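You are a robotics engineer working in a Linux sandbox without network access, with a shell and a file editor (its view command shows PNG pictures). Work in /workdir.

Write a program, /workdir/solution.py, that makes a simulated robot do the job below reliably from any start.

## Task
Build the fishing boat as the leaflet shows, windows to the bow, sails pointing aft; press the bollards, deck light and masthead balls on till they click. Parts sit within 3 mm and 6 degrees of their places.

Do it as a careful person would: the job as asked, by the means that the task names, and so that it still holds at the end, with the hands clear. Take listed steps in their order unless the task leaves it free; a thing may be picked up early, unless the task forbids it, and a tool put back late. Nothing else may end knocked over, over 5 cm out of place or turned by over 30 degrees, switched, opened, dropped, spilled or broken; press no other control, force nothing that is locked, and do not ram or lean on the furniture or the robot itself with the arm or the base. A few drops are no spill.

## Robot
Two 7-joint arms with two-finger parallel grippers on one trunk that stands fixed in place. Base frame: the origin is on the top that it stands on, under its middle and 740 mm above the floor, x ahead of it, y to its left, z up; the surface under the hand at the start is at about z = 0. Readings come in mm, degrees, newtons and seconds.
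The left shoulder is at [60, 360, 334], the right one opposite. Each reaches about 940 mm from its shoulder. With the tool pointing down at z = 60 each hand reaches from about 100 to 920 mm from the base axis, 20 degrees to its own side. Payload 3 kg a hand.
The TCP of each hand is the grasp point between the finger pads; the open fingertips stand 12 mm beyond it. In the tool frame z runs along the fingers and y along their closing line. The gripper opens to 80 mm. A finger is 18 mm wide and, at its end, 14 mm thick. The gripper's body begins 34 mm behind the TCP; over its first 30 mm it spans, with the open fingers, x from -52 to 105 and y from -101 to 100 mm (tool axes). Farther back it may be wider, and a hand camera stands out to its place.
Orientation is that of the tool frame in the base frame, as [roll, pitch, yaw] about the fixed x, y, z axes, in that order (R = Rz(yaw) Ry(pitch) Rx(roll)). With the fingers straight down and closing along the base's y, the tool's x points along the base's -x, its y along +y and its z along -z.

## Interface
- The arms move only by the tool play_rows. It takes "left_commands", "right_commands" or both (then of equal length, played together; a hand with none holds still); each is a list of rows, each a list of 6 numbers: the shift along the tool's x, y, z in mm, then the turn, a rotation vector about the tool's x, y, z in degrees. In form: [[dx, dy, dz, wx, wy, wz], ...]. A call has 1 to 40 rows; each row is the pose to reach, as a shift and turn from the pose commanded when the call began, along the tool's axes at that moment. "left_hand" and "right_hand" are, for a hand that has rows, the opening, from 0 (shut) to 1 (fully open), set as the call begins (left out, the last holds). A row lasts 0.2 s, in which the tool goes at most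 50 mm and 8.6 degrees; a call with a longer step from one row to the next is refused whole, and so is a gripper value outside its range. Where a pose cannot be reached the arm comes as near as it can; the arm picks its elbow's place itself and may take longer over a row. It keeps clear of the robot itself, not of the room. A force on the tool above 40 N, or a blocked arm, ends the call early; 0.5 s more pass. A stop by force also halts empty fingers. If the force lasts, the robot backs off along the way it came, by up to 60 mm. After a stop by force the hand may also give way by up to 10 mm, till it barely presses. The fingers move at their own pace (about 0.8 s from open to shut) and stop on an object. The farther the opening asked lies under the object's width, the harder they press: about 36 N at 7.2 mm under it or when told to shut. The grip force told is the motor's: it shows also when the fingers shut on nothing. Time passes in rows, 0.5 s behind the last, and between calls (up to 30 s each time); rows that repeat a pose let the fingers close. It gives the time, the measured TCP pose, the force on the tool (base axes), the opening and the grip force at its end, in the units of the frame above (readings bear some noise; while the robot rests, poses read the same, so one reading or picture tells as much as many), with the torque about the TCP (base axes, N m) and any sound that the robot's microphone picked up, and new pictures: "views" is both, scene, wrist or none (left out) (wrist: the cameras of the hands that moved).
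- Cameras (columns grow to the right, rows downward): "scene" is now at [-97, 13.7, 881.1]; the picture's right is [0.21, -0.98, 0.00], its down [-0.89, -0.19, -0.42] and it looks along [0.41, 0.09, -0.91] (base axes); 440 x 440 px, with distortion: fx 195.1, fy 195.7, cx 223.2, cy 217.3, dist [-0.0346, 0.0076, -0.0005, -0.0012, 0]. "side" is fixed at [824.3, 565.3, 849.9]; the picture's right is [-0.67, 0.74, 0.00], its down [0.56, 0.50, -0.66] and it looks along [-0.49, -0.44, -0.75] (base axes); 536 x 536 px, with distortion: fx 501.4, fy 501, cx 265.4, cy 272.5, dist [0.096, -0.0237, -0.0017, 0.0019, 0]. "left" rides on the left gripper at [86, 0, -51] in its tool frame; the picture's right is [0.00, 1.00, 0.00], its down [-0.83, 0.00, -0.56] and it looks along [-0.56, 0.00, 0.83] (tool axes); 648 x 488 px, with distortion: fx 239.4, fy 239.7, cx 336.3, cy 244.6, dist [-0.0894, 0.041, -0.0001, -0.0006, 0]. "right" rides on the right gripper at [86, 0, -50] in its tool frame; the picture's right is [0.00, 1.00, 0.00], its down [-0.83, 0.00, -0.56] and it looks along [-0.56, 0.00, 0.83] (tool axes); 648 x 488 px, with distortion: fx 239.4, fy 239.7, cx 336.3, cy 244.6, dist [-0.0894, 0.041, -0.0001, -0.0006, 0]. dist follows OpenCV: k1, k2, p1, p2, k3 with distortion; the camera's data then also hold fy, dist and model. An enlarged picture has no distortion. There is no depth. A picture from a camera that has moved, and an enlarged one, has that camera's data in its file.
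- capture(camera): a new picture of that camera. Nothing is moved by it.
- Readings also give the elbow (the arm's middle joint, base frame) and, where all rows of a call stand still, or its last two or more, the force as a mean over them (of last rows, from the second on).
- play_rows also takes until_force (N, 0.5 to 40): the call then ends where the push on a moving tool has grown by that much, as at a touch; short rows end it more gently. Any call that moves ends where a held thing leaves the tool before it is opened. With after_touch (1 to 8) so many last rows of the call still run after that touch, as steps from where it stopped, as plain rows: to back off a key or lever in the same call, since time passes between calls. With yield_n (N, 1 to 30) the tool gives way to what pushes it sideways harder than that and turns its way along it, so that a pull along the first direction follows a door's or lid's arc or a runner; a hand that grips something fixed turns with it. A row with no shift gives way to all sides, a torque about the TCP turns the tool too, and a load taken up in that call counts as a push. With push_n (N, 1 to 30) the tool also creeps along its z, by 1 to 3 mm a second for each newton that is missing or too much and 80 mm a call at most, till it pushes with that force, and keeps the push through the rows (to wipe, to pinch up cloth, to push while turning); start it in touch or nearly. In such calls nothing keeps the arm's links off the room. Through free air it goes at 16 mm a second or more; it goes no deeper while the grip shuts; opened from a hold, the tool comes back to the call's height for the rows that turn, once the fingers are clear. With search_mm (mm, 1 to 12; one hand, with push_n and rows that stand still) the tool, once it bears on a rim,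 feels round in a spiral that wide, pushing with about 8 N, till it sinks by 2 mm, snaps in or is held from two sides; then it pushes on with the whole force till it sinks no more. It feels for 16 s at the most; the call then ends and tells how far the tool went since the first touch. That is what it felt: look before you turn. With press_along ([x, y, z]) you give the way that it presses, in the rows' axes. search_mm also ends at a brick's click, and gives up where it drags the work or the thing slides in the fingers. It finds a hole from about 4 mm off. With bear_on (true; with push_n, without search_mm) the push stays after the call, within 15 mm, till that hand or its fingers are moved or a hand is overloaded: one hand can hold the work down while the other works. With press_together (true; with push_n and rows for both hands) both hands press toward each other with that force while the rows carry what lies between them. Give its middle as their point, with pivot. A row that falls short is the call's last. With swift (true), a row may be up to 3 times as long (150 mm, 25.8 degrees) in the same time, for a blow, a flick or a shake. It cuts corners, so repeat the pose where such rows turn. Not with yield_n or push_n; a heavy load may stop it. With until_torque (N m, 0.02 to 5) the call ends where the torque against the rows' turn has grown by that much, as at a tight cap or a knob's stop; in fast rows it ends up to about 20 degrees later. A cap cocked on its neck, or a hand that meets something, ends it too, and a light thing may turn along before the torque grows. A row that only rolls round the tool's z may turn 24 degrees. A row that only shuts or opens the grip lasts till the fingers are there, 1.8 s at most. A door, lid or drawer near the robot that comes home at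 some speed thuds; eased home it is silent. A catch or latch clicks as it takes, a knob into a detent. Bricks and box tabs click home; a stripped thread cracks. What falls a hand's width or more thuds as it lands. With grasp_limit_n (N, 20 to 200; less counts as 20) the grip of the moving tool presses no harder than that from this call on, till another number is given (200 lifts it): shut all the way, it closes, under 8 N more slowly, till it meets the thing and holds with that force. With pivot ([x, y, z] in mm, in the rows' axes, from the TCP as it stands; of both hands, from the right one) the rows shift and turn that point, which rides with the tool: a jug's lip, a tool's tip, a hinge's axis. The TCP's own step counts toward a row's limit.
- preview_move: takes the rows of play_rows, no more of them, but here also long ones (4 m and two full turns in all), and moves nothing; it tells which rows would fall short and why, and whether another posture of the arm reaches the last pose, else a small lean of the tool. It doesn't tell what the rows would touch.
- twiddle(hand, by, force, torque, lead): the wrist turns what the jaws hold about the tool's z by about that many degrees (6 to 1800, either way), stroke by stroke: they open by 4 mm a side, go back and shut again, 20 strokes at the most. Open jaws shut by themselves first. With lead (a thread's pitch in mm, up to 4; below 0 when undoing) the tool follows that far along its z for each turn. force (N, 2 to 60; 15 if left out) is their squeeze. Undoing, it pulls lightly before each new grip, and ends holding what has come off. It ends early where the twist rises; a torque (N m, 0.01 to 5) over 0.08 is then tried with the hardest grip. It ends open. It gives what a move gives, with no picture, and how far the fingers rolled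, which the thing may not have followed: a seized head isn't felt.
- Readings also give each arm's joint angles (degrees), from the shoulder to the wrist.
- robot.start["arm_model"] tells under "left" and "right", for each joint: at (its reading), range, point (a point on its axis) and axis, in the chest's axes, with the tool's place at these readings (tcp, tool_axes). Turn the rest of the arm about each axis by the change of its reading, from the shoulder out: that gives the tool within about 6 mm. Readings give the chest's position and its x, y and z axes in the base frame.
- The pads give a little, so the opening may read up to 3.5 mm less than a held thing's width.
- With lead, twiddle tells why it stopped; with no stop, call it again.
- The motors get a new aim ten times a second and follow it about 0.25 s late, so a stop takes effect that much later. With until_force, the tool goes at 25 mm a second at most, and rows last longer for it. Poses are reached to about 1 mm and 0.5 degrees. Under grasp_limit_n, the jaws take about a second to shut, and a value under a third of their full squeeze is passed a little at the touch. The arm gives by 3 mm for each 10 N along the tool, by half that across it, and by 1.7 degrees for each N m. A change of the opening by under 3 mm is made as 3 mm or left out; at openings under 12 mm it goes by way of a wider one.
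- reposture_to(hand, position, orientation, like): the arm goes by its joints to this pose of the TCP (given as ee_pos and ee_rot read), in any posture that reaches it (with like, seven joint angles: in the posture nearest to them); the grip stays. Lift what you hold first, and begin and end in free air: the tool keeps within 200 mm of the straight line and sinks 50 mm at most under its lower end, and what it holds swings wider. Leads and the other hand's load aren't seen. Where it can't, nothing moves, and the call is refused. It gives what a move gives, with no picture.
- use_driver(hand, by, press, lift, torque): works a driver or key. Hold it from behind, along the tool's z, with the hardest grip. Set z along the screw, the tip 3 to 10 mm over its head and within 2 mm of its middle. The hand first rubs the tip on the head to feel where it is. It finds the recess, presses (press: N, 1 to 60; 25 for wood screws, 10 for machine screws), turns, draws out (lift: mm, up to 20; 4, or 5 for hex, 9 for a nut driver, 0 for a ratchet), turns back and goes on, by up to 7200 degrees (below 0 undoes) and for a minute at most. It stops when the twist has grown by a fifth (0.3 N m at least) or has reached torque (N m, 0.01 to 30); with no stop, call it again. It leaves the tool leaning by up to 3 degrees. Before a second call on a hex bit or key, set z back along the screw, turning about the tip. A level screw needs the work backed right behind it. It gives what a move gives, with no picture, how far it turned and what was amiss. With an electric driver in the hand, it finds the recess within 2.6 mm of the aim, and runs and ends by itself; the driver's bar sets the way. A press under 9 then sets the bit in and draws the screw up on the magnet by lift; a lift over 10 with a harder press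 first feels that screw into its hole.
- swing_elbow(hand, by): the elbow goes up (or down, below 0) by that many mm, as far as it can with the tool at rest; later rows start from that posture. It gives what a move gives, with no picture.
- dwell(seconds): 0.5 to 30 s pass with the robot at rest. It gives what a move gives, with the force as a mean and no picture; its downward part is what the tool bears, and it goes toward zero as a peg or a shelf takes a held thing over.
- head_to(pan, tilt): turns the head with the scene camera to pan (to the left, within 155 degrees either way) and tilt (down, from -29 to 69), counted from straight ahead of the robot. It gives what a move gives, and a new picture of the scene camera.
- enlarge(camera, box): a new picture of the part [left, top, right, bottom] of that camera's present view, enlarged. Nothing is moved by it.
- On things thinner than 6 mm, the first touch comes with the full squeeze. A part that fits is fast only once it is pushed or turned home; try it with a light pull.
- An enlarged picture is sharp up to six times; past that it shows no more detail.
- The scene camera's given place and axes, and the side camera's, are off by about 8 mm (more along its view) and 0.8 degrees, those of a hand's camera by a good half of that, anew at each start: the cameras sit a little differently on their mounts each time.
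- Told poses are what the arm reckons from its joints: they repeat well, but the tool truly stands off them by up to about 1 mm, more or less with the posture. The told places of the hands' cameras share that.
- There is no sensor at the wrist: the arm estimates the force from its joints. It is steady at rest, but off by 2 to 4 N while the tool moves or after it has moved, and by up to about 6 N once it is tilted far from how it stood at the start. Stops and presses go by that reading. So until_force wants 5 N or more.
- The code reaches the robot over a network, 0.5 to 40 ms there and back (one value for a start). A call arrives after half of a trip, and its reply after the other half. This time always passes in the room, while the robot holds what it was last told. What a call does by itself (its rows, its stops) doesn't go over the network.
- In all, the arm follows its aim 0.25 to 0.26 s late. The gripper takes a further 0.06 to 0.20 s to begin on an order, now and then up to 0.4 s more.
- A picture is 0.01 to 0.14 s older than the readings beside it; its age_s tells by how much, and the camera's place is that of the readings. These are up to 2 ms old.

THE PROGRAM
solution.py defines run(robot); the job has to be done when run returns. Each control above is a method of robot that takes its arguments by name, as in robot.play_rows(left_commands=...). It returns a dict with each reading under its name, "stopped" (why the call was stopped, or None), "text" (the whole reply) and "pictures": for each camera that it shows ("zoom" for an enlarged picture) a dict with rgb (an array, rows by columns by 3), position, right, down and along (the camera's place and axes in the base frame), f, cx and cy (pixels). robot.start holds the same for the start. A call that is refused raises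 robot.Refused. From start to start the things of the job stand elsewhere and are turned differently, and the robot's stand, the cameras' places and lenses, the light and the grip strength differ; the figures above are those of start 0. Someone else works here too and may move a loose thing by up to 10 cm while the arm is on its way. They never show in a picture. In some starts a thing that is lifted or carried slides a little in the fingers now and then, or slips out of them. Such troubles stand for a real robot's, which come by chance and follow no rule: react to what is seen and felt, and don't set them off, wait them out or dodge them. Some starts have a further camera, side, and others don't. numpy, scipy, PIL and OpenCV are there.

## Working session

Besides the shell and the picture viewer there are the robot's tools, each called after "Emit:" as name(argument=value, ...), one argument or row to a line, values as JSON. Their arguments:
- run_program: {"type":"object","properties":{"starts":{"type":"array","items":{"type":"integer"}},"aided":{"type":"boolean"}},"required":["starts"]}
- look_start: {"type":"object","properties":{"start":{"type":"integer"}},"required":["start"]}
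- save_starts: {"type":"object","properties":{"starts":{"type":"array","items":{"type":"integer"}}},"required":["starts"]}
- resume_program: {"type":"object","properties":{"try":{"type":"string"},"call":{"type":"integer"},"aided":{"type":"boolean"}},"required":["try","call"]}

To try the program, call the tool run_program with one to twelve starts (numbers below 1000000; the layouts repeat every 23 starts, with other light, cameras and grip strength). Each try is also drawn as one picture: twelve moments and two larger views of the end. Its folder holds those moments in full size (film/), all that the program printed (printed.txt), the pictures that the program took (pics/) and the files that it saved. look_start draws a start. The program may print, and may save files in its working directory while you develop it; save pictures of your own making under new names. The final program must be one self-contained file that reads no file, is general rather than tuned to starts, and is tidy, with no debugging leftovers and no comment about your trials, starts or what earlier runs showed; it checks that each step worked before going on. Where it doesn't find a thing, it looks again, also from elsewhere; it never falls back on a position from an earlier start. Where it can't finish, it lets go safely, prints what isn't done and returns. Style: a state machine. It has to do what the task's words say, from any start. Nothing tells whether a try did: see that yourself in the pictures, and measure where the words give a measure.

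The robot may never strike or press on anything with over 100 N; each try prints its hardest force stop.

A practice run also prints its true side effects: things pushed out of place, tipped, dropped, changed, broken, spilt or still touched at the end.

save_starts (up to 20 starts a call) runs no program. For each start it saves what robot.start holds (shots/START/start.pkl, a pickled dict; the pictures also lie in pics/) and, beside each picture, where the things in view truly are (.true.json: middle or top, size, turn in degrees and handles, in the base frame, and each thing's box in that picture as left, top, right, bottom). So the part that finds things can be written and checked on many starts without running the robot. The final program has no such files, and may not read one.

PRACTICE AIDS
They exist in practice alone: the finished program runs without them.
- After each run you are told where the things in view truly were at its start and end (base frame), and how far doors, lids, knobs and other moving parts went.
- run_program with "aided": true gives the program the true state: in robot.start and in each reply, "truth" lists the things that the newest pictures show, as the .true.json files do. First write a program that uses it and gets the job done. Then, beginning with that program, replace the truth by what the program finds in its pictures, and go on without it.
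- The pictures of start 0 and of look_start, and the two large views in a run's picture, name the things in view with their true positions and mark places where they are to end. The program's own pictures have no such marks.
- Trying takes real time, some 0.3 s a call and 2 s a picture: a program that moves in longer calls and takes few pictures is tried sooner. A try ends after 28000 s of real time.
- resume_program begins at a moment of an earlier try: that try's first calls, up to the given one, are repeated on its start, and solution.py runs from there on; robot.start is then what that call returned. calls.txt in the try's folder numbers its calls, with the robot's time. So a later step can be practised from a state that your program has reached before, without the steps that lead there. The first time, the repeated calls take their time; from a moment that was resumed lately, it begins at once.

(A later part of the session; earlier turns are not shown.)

```bash
cd /workdir; grep -v "examine\|ringed" runs/009_start0/printed.txt | cut -c1-200; for s in 3 10; do grep "calibrate:\|settle\|track: hull\|table" runs/009_start$s/printed.txt | cut -c1-250; grep -c STRANGER runs/009_start$s/printed.txt; done
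```

```text
[0] == look_round  t=0
[0]   find_route: right 1 legs to [  0. -45.   0. 105.   0. 120. -45.] tcp [ 274. -360.  672.] 0.0s
[2]   find_route: left 1 legs to [  0. -45.   0. 105.   0. 120. -45.] tcp [274. 360. 672.] 0.0s
[5]   settle: hull (279.65 38.12 0.00 | yaw -90.0 lean 0.0) cover 0.76 share 0.80 0.1s
[5]   settle: leaflet (550.61 122.69 0.00 | yaw -3.7 lean 0.0) cover 0.78 share 0.73 0.0s
[5]   settle: rack (435.68 277.26 -0.00 | yaw -87.9 lean 0.0) cover 0.86 share 0.79 0.0s
[5] == calibrate  t=6
[5]   find_route: left 1 legs to [  0. -45.   0. 105.   0. 120. -45.] tcp [274. 360. 672.] 0.0s
[6]   find_route: right 1 legs to [ 53.  -5.   7. 140.   7.  51.  35.] tcp [275.  36. 225.] 0.0s
[10]   find_route: left 1 legs to [  0. -45.   0. 105.   0. 120. -45.] tcp [274. 360. 672.] 0.0s
[11]   find_route: right 1 legs to [  69.   -9.   -8.  149.   -3.   32. -177.] tcp [282.  43. 225.] 0.0s
[14]   find_route: left 1 legs to [  0. -45.   0. 105.   0. 120. -45.] tcp [274. 360. 672.] 0.0s
[15]   find_route: right 1 legs to [ 61.  -7.   2. 144. -12.  42. -89.] tcp [284.  36. 225.] 0.0s
[18]   calibrate: right (284.70 40.46 -0.00 | yaw -89.9 lean 0.0) corr [1.05, -0.1, -4.38] [0.22, -0.04, 0.61] mount [86.47, -0.71, -50.44] 0.9s
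[19]   track: hull True (284.83 40.54 -0.00 | yaw -89.9 lean 0.0) 0.1s
[19]   track: rack True (435.70 278.82 -0.00 | yaw -87.7 lean 0.0) 0.0s
[20]   identify: [407.8 -93.3  12. ] r17  0.3s
[21]   identify: [372.3 125.3  12. ] r11  0.1s
[22]   identify: [475.7  56.9  12. ] r12  0.1s
[23]   identify: [137.8 117.5  12. ] r10  0.1s
[24]   identify: [118.4 -56.1  12. ] r21  0.2s
[25]   identify: [ 149.2 -152.8   12. ] r47  0.3s
[26]   identify: [ 278.2 -284.7   12. ] r42  0.3s
[26] == calibrate  t=22
[26]   find_route: right 1 legs to [  0. -45.   0. 105.   0. 120. -45.] tcp [ 274. -360.  672.] 0.0s
[28]   find_route: left 1 legs to [ 52. -16.   1. 152.   9.  49.  47.] tcp [280.  41. 225.] 0.0s
[32]   find_route: right 1 legs to [  0. -45.   0. 105.   0. 120. -45.] tcp [ 274. -360.  672.] 0.0s
[33]   find_route: left 1 legs to [  57.  -20.   -3.  160.   -0.   32. -185.] tcp [287.  36. 225.] 0.0s
[36]   find_route: right 1 legs to [  0. -45.   0. 105.   0. 120. -45.] tcp [ 274. -360.  672.] 0.0s
[37]   find_route: left 1 legs to [ 50. -18.   6. 156.  -9.  40. -97.] tcp [290.  42. 225.] 0.0s
[40]   calibrate: left (285.81 40.65 0.00 | yaw -89.9 lean 0.0) corr [-5.65, 2.92, -0.71] [-0.26, 0.19, 0.47] mount [88.73, -1.42, -51.36] 0.9s
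[41]   track: hull True (285.74 40.70 -0.00 | yaw -90.0 lean 0.0) 0.1s
[42]   identify: [ 435.8 -178.9   12. ] r50  0.5s
[42] == search  t=43
[42]   next_target: [ 550. -240.    0.] missing ['starboard bollard', 'orange fish load', 'smokestack', 'red side lamp', 'green side lamp', 'mast collar', 'aft masthead ball'] 0.0s
[42]   find_route: left 1 legs to [  0. -45.   0. 105.   0. 120. -45.] tcp [274. 360. 672.] 0.0s
[44]   find_route: right 1 legs to [ 17.  12.  -3. 117.  -1.  68.  -5.] tcp [ 562. -236.  220.] 0.0s
[48]   identify: [ 545.1 -185.8   12. ] r9  0.2s
[49]   identify: [ 403.7 -318.9   12. ] r9  0.2s
[50]   identify: [ 622.2 -337.6   12. ] r6 STRANGER 0.2s
[51]   identify: [ 644.7 -313.7   12. ] r6 STRANGER 0.2s
[52]   identify: [ 660.5 -312.9   12. ] r6 STRANGER 0.2s
[53]   identify: [ 702.  -330.9   12. ] r5 STRANGER 0.3s
[54]   identify: [ 694.5 -370.1   12. ] r55 STRANGER 0.5s
[55]   identify: [ 643.5 -478.6   12. ] r7 STRANGER 0.3s
[56]   identify: [ 693.1 -436.4   12. ] r15 STRANGER 0.4s
[57]   identify: [ 710.3 -415.4   12. ] r7 STRANGER 0.3s
[58]   identify: [ 721.4 -461.    12. ] r5 STRANGER 0.1s
[59]   identify: [ 713.5 -509.7   12. ] r9 STRANGER 0.2s
[59] == search  t=52
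[59]   next_target: [210. 170.   0.] missing ['starboard bollard', 'red side lamp', 'green side lamp', 'mast collar', 'aft masthead ball'] 0.0s
[59]   find_route: left 1 legs to [  0. -45.   0. 105.   0. 120. -45.] tcp [274. 360. 672.] 0.0s
[60]   find_route: right 1 legs to [ 66.  18.   5. 109.   8.  68.  27.] tcp [220. 178. 220.] 0.0s
[62]   track: hull True (284.76 40.65 -0.00 | yaw -90.0 lean 0.0) 0.1s
[62]   track: rack True (436.22 279.52 -0.00 | yaw -87.8 lean 0.0) 0.0s
[63]   identify: [193.2 149.5  12. ] r10  0.1s
[64]   identify: [ 22.7 161.9  12. ] r12  0.1s
[65]   identify: [111.7 -46.2  12. ] r23 STRANGER 0.2s
[66]   identify: [397.7 -80.   12. ] r6  0.3s
[67]   identify: [386.8 415.   12. ] r16  0.3s
[67] == search  t=59
[67]   next_target: [  60. -180.    0.] missing ['red side lamp', 'green side lamp'] 0.0s
[67]   find_route: right 1 legs to [  0. -45.   0. 105.   0. 120. -45.] tcp [ 274. -360.  672.] 0.0s
[69]   find_route: left 1 legs to [ 21.  22.  57. 124.  -9.  47. -97.] tcp [ 159. -180.  197.] 0.0s
[72] == search  t=69
[72]   next_target: [280. 470.   0.] missing ['red side lamp', 'green side lamp'] 0.0s
[72]   find_route: right 1 legs to [  0. -45.   0. 105.   0. 120. -45.] tcp [ 274. -360.  672.] 0.0s
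[73]   find_route: left 1 legs to [-21. -34.  -0. 166.  -7.  64. -17.] tcp [292. 470. 220.] 0.3s
[76]   track: hull True (283.50 39.85 -0.00 | yaw -90.6 lean 0.0) 0.1s
[76]   track: rack True (436.58 278.89 -0.00 | yaw -87.9 lean 0.0) 0.1s
[77]   identify: [371.5 528.5  12. ] r12  0.1s
[78]   identify: [369.5 141.8  12. ] r9  0.1s
[78] == search  t=74
[78]   next_target: [ 290. -430.    0.] missing ['red side lamp'] 0.0s
[78]   find_route: left 1 legs to [  0. -45.   0. 105.   0. 120. -45.] tcp [274. 360. 672.] 0.0s
[80]   find_route: right 1 legs to [-16. -34.  -2. 166.  -0.  65.   3.] tcp [ 302. -434.  220.] 0.0s
[84]   identify: [ 170.4 -202.3   12. ] r24 STRANGER 0.2s
[85]   identify: [ 416.3 -558.4   12. ] r12 STRANGER 0.2s
[86]   identify: [ 412.6 -576.1   12. ] r7 STRANGER 0.2s
[86] == search  t=82
[86]   next_target: [550. 320.   0.] missing ['red side lamp'] 0.0s
[86]   find_route: right 1 legs to [  0. -45.   0. 105.   0. 120. -45.] tcp [ 274. -360.  672.] 0.0s
[88]   find_route: left 1 legs to [  7.  10.  -3. 120.   2.  68.   3.] tcp [562. 320. 220.] 0.0s
[91]   track: rack True (436.91 279.33 -0.00 | yaw -87.9 lean 0.0) 0.1s
[91]   track: leaflet True (553.84 129.63 0.00 | yaw -3.6 lean 0.0) 0.0s
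[92]   identify: [382.5 139.9  12. ] r7  0.1s
[93]   identify: [490.2  78.6  12. ] r6  0.3s
[94]   identify: [371.6 586.6  12. ] r15  0.1s
[94] == search  t=89
[94] == plan  t=89
[94] END sim 89 real 155 cpu 15
[5]   settle: hull (264.98 49.27 -0.00 | yaw -89.2 lean 0.0) cover 0.79 share 0.71 0.1s
[5]   settle: leaflet (518.87 78.21 -0.00 | yaw 3.0 lean 0.0) cover 0.82 share 0.84 0.0s
[5]   settle: rack (282.83 479.80 -0.00 | yaw -65.6 lean 0.0) cover 0.70 share 0.74 0.1s
[18]   calibrate: right (287.49 54.92 0.00 | yaw -89.7 lean 0.0) corr [-2.05, 1.62, 0.41] [-0.07, -0.33, -0.02] mount [86.77, -1.03, -50.34] 0.9s
[19]   track: hull True (287.61 54.81 0.00 | yaw -89.6 lean 0.0) 0.1s
[46]   calibrate: left (288.02 54.59 0.00 | yaw -89.7 lean 0.0) corr [-1.71, 1.23, 10.45] [0.08, 0.31, 0.09] mount [88.36, -1.43, -51.28] 0.9s
[47]   track: hull True (288.03 54.64 0.00 | yaw -89.7 lean 0.0) 0.1s
[55]   track: hull True (291.46 55.04 0.00 | yaw -91.2 lean 0.0) 0.1s
[81]   track: hull True (287.41 54.52 0.00 | yaw -89.7 lean 0.0) 0.1s
20
[5]   settle: hull (293.71 -113.94 -0.00 | yaw -89.6 lean 0.0) cover 0.79 share 0.77 0.1s
[5]   settle: leaflet (569.17 -202.97 -0.00 | yaw -6.3 lean 0.0) cover 0.81 share 0.55 0.0s
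[5]   settle: rack (349.80 249.40 -0.00 | yaw -76.7 lean 0.0) cover 0.90 share 0.79 0.0s
[18]   calibrate: right (285.69 -109.30 0.00 | yaw -90.0 lean 0.0) corr [7.24, -0.91, 2.17] [-0.39, -0.22, 0.28] mount [86.79, -0.9, -50.56] 0.9s
[19]   track: hull True (285.55 -109.33 0.00 | yaw -90.0 lean 0.0) 0.1s
[46]   calibrate: left (285.14 -110.05 0.00 | yaw -89.8 lean 0.0) corr [3.68, 1.86, 0.27] [-0.24, 0.21, 0.03] mount [88.55, -0.87, -51.22] 0.8s
[47]   track: hull True (285.09 -109.81 0.00 | yaw -89.9 lean 0.0) 0.1s
[58]   track: hull True (283.24 -110.94 0.00 | yaw -89.0 lean 0.0) 0.1s
14
```

```bash
cd /workdir && python3 - <<'E'
import re,glob,cv2
from mont import mont
ims=[]
for s in (0,3,10):
    for l in open(f'runs/009_start{s}/printed.txt'):
        if 'STRANGER' in l:
            n=int(l[1:l.index(']')]); im=cv2.resize(cv2.imread(f'runs/009_start{s}/pics/{n:03d}_zoom.png'),(216,163),interpolation=cv2.INTER_AREA); cv2.putText(im,f'{s}:{n}',(3,14),0,.5,(255,255,0)); ims.append(im)
mont(ims,'v/a.png',9)
E
```

```text
[ WARN:0@0.010] global loadsave.cpp:275 findDecoder imread_('runs/009_start0/pics/050_zoom.png'): can't open/read file: check file path/integrity
Traceback (most recent call last):
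  File "<stdin>", line 7, in <module>
cv2.error: OpenCV(4.12.0) /io/opencv/modules/imgproc/src/resize.cpp:4208: error: (-215:Assertion failed) !ssize.empty() in function 'resize'
```

View /workdir/v/a.png

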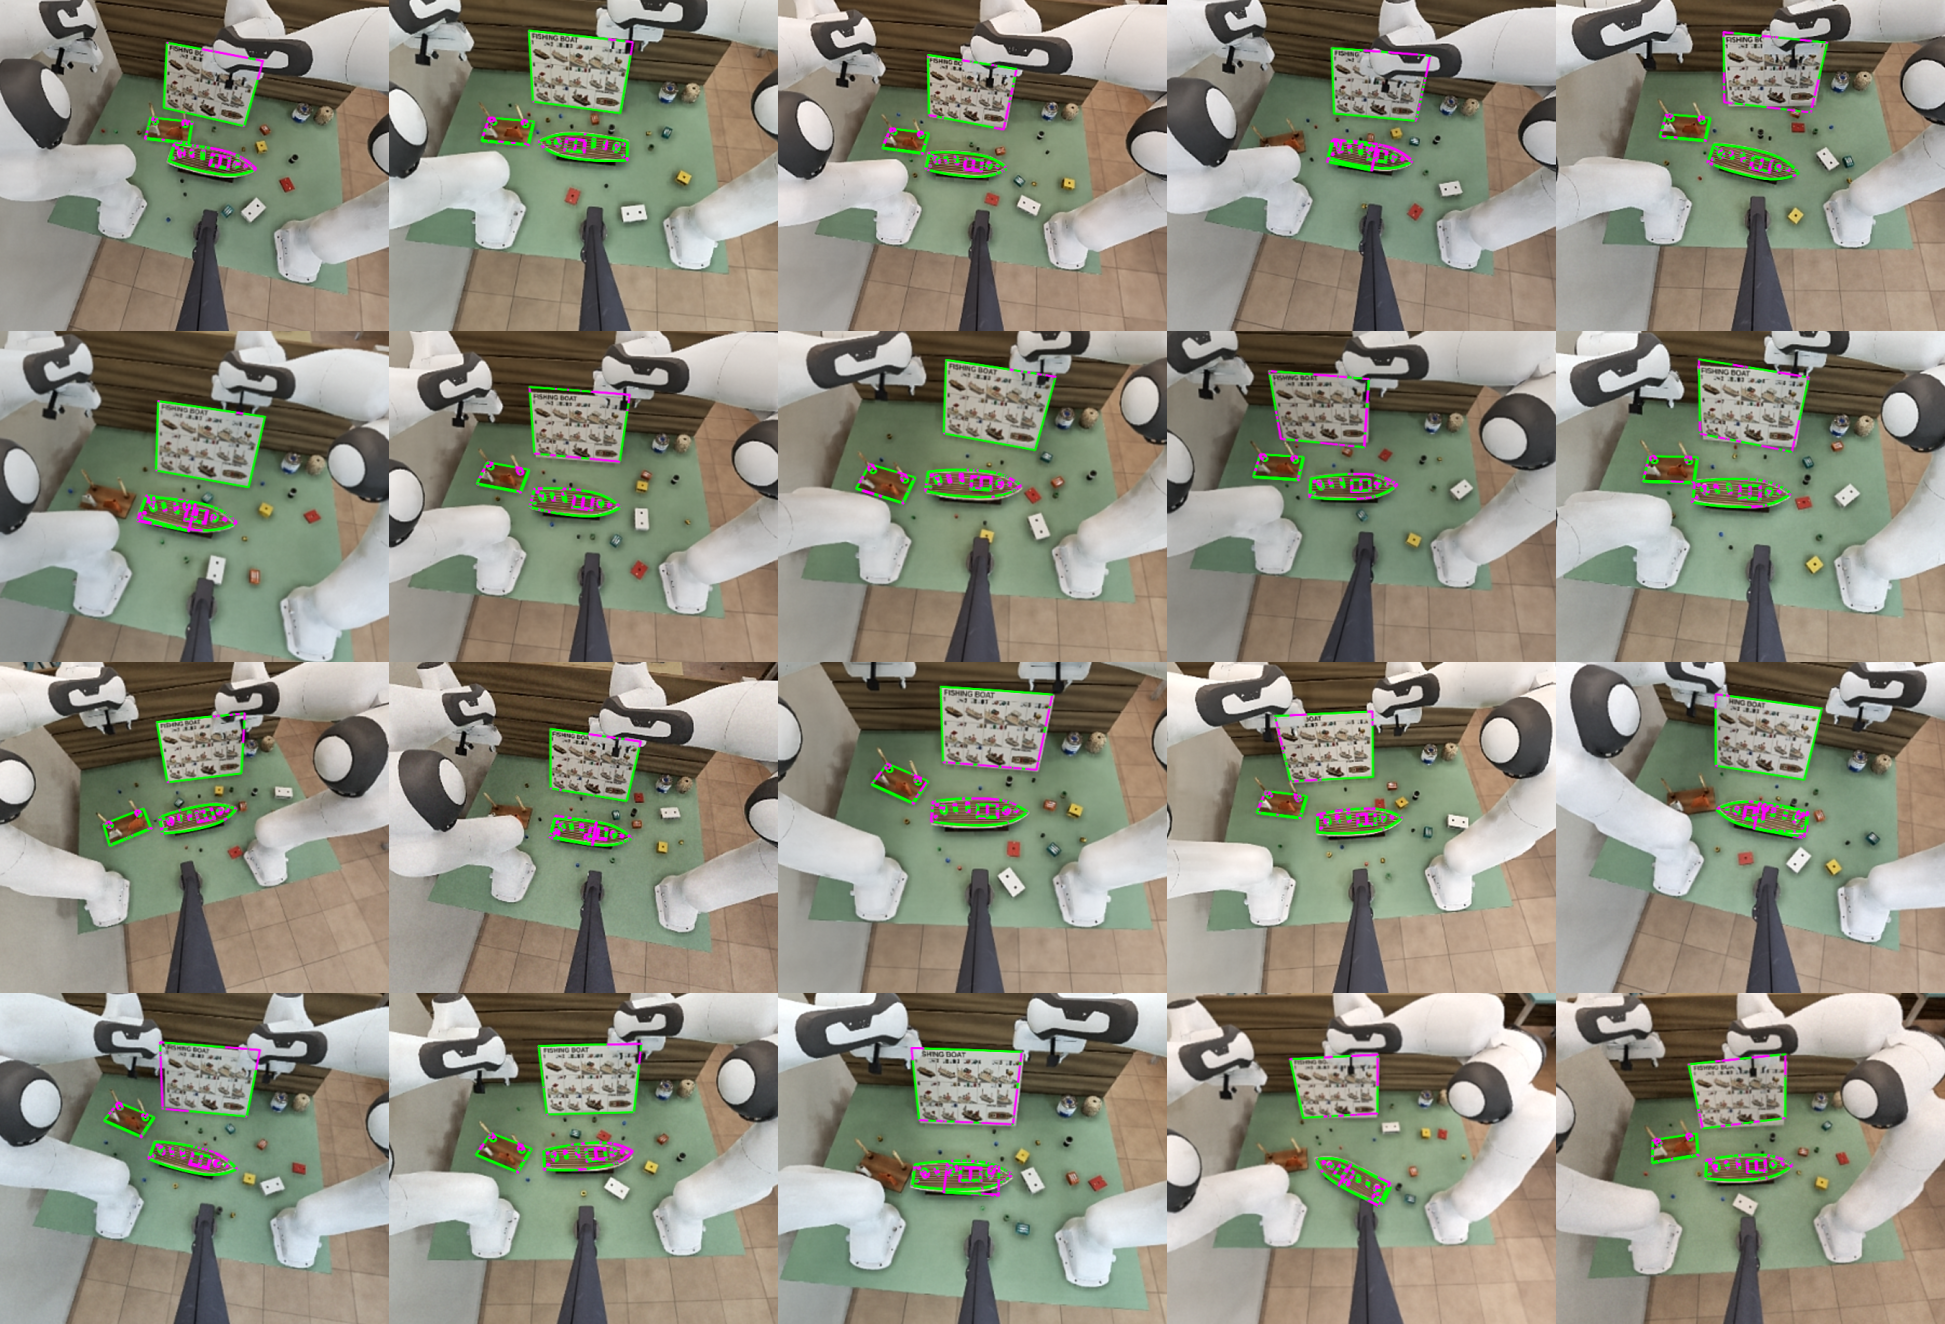

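```bash
cd /workdir && ls -la runs/009_start0 && ls runs/009_start0/pics | grep png | tr '\n' ' '; ls runs/009_start3/pics | grep -c png; ls runs/004_start0/pics | grep -c png;  ls runs/006_start0/pics | grep -c png; ls runs/008_start0/pics | grep -c png; du -sh runs/*; head -3 runs/003_start0/printed.txt | cut -c1-900
```

```text
total 1356
drwxr-xr-x  4 agent agent    4096 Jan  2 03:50 .
drwxr-xr-x 11 agent agent    4096 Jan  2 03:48 ..
-rw-r--r--  1 agent agent    1876 Jan  1  1970 calls.txt
drwxr-xr-x  2 agent agent    4096 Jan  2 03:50 film
-rw-r--r--  1 agent agent 1259527 Jan  1  1970 film.png
drwxr-xr-x  2 agent agent    4096 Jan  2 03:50 pics
-rw-r--r--  1 agent agent   12050 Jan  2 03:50 printed.txt
-rw-r--r--  1 agent agent   90922 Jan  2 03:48 solution.py
000_left.png 000_right.png 000_scene.png 000_side.png 006_zoom.png 011_right.png 012_zoom.png 016_right.png 017_zoom.png 020_right.png 021_zoom.png 022_right.png 023_zoom.png 025_zoom.png 026_zoom.png 027_zoom.png 028_zoom.png 029_zoom.png 030_zoom.png 036_left.png 037_zoom.png 041_left.png 042_zoom.png 045_left.png 046_zoom.png 047_left.png 048_zoom.png 055_right.png 056_zoom.png 057_zoom.png 058_zoom.png 059_zoom.png 060_zoom.png 061_zoom.png 062_zoom.png 063_zoom.png 064_zoom.png 065_zoom.png 066_zoom.png 067_zoom.png 071_right.png 072_zoom.png 073_zoom.png 074_zoom.png 075_zoom.png 077_zoom.png 083_left.png 088_left.png 089_zoom.png 090_zoom.png 096_right.png 097_zoom.png 098_zoom.png 099_zoom.png 105_left.png 106_zoom.png 108_zoom.png 109_zoom.png 58
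42
44
27
9.2M	runs/003_start0
37M	runs/004_start0
59M	runs/005_start0
33M	runs/006_start0
11M	runs/007_start0
25M	runs/008_start0
26M	runs/009_start0
25M	runs/009_start10
23M	runs/009_start3
['Refused', '__class__', '__copy__', '__deepcopy__', '__delattr__', '__dict__', '__dir__', '__doc__', '__eq__', '__firstlineno__', '__format__', '__ge__', '__getattr__', '__getattribute__', '__getstate__', '__gt__', '__hash__', '__init__', '__init_subclass__', '__le__', '__lt__', '__module__', '__ne__', '__new__', '__reduce__', '__reduce_ex__', '__repr__', '__setattr__', '__sizeof__', '__static_attributes__', '__str__', '__subclasshook__', '__weakref__', '_answer', '_n', 'start']
1.67 times; it has an f, cx and cy of its own
{'position': array([397.6,  23.2, 382.5]), 'right': array([-1.e-03,  1.e+00, -1.e-04]), 'down': array([8.266e-01, 8.000e-04, 5.628e-01]), 'along': array([ 5.628e-01,  6.000e-04, -8.266e-01]), 'f': 400.0, 'cx': 185.3, 'cy': 147.2, 'age_s': 0.046} (488, 648, 3)
```

```bash
cd /workdir && head -24 runs/009_start0/calls.txt | tr '\n' ';'; grep -c "capture\|enlarge" runs/009_start0/calls.txt; python3 - <<'E'
p='/workdir/dev/tail.py'; s=open(p).read()
s=s.replace("getattr(robot,'offline',0)","hasattr(type(robot),'offline')")
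open(p,'w').write(s)
p='/workdir/dev/replay.py'; s=open(p).read()
s=s.replace('''def rundir(n): return glob.glob(f'/workdir/runs/{int(n):03d}_*')[0]''','''def rundir(n):
    a,b=(str(n).split('_')+['*'])[:2]
    return glob.glob(f'/workdir/runs/{int(a):03d}_start{b}')[0]
@functools.cache
def picmap(n):
    files=sorted((f for f in glob.glob(rundir(n)+'/pics/*.png')),key=lambda f:int(f.split('/')[-1].split('_')[0]))
    first=[f for f in files if f.split('/')[-1].startswith('000_')]; files=[f for f in files if f not in first]
    ks=[c[0] for c in calls_of(n)[1:] if isinstance(c[3],dict) and c[3]['pictures']]
    return dict(zip(ks[::-1],files[::-1])) if len(files)>=len(ks) else dict(zip(ks,files))''')
s=s.replace("cv2.imread(f'{rundir(n)}/pics/{k:03d}_{c}.png')","cv2.imread(picmap(n)[k] if k else f'{rundir(n)}/pics/000_{c}.png')")
s=s.replace("replay(*map(int,sys.argv[1:]))","replay(sys.argv[1],*map(int,sys.argv[2:]))")
open(p,'w').write(s)
import re,glob,cv2,sys
sys.path.insert(0,'/workdir')
from mont import mont
ims=[]
for s in (0,3,10):
    ks=[int(l.split()[0]) for l in open(f'runs/009_start{s}/calls.txt') if 'capture' in l or 'enlarge' in l]
    M=dict(zip(ks,sorted(glob.glob(f'runs/009_start{s}/pics/*.png'))[4:]))
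    for l in open(f'runs/009_start{s}/printed.txt'):
        if 'STRANGER' in l:
            n=int(l[1:l.index(']')]); im=cv2.resize(cv2.imread(M[n]),(216,163),interpolation=cv2.INTER_AREA); cv2.putText(im,f'{s}:{n}',(3,14),0,.5,(255,255,0)); ims.append(im)
mont(ims,'v/a.png',9)
E
```

```text
1 1.9 s reposture_to;2 3.6 s reposture_to;3 5.1 s reposture_to;4 6.5 s reposture_to;5 6.5 s enlarge;6 8.0 s reposture_to;7 9.7 s reposture_to;8 11.4 s reposture_to;9 11.4 s capture;10 11.5 s enlarge;11 12.3 s reposture_to;12 18.0 s reposture_to;13 18.1 s capture;14 18.1 s enlarge;15 18.9 s reposture_to;16 21.8 s reposture_to;17 21.8 s capture;18 21.9 s enlarge;19 22.9 s capture;20 23.2 s enlarge;21 23.5 s enlarge;22 23.7 s enlarge;23 23.9 s enlarge;24 24.0 s enlarge;54
```

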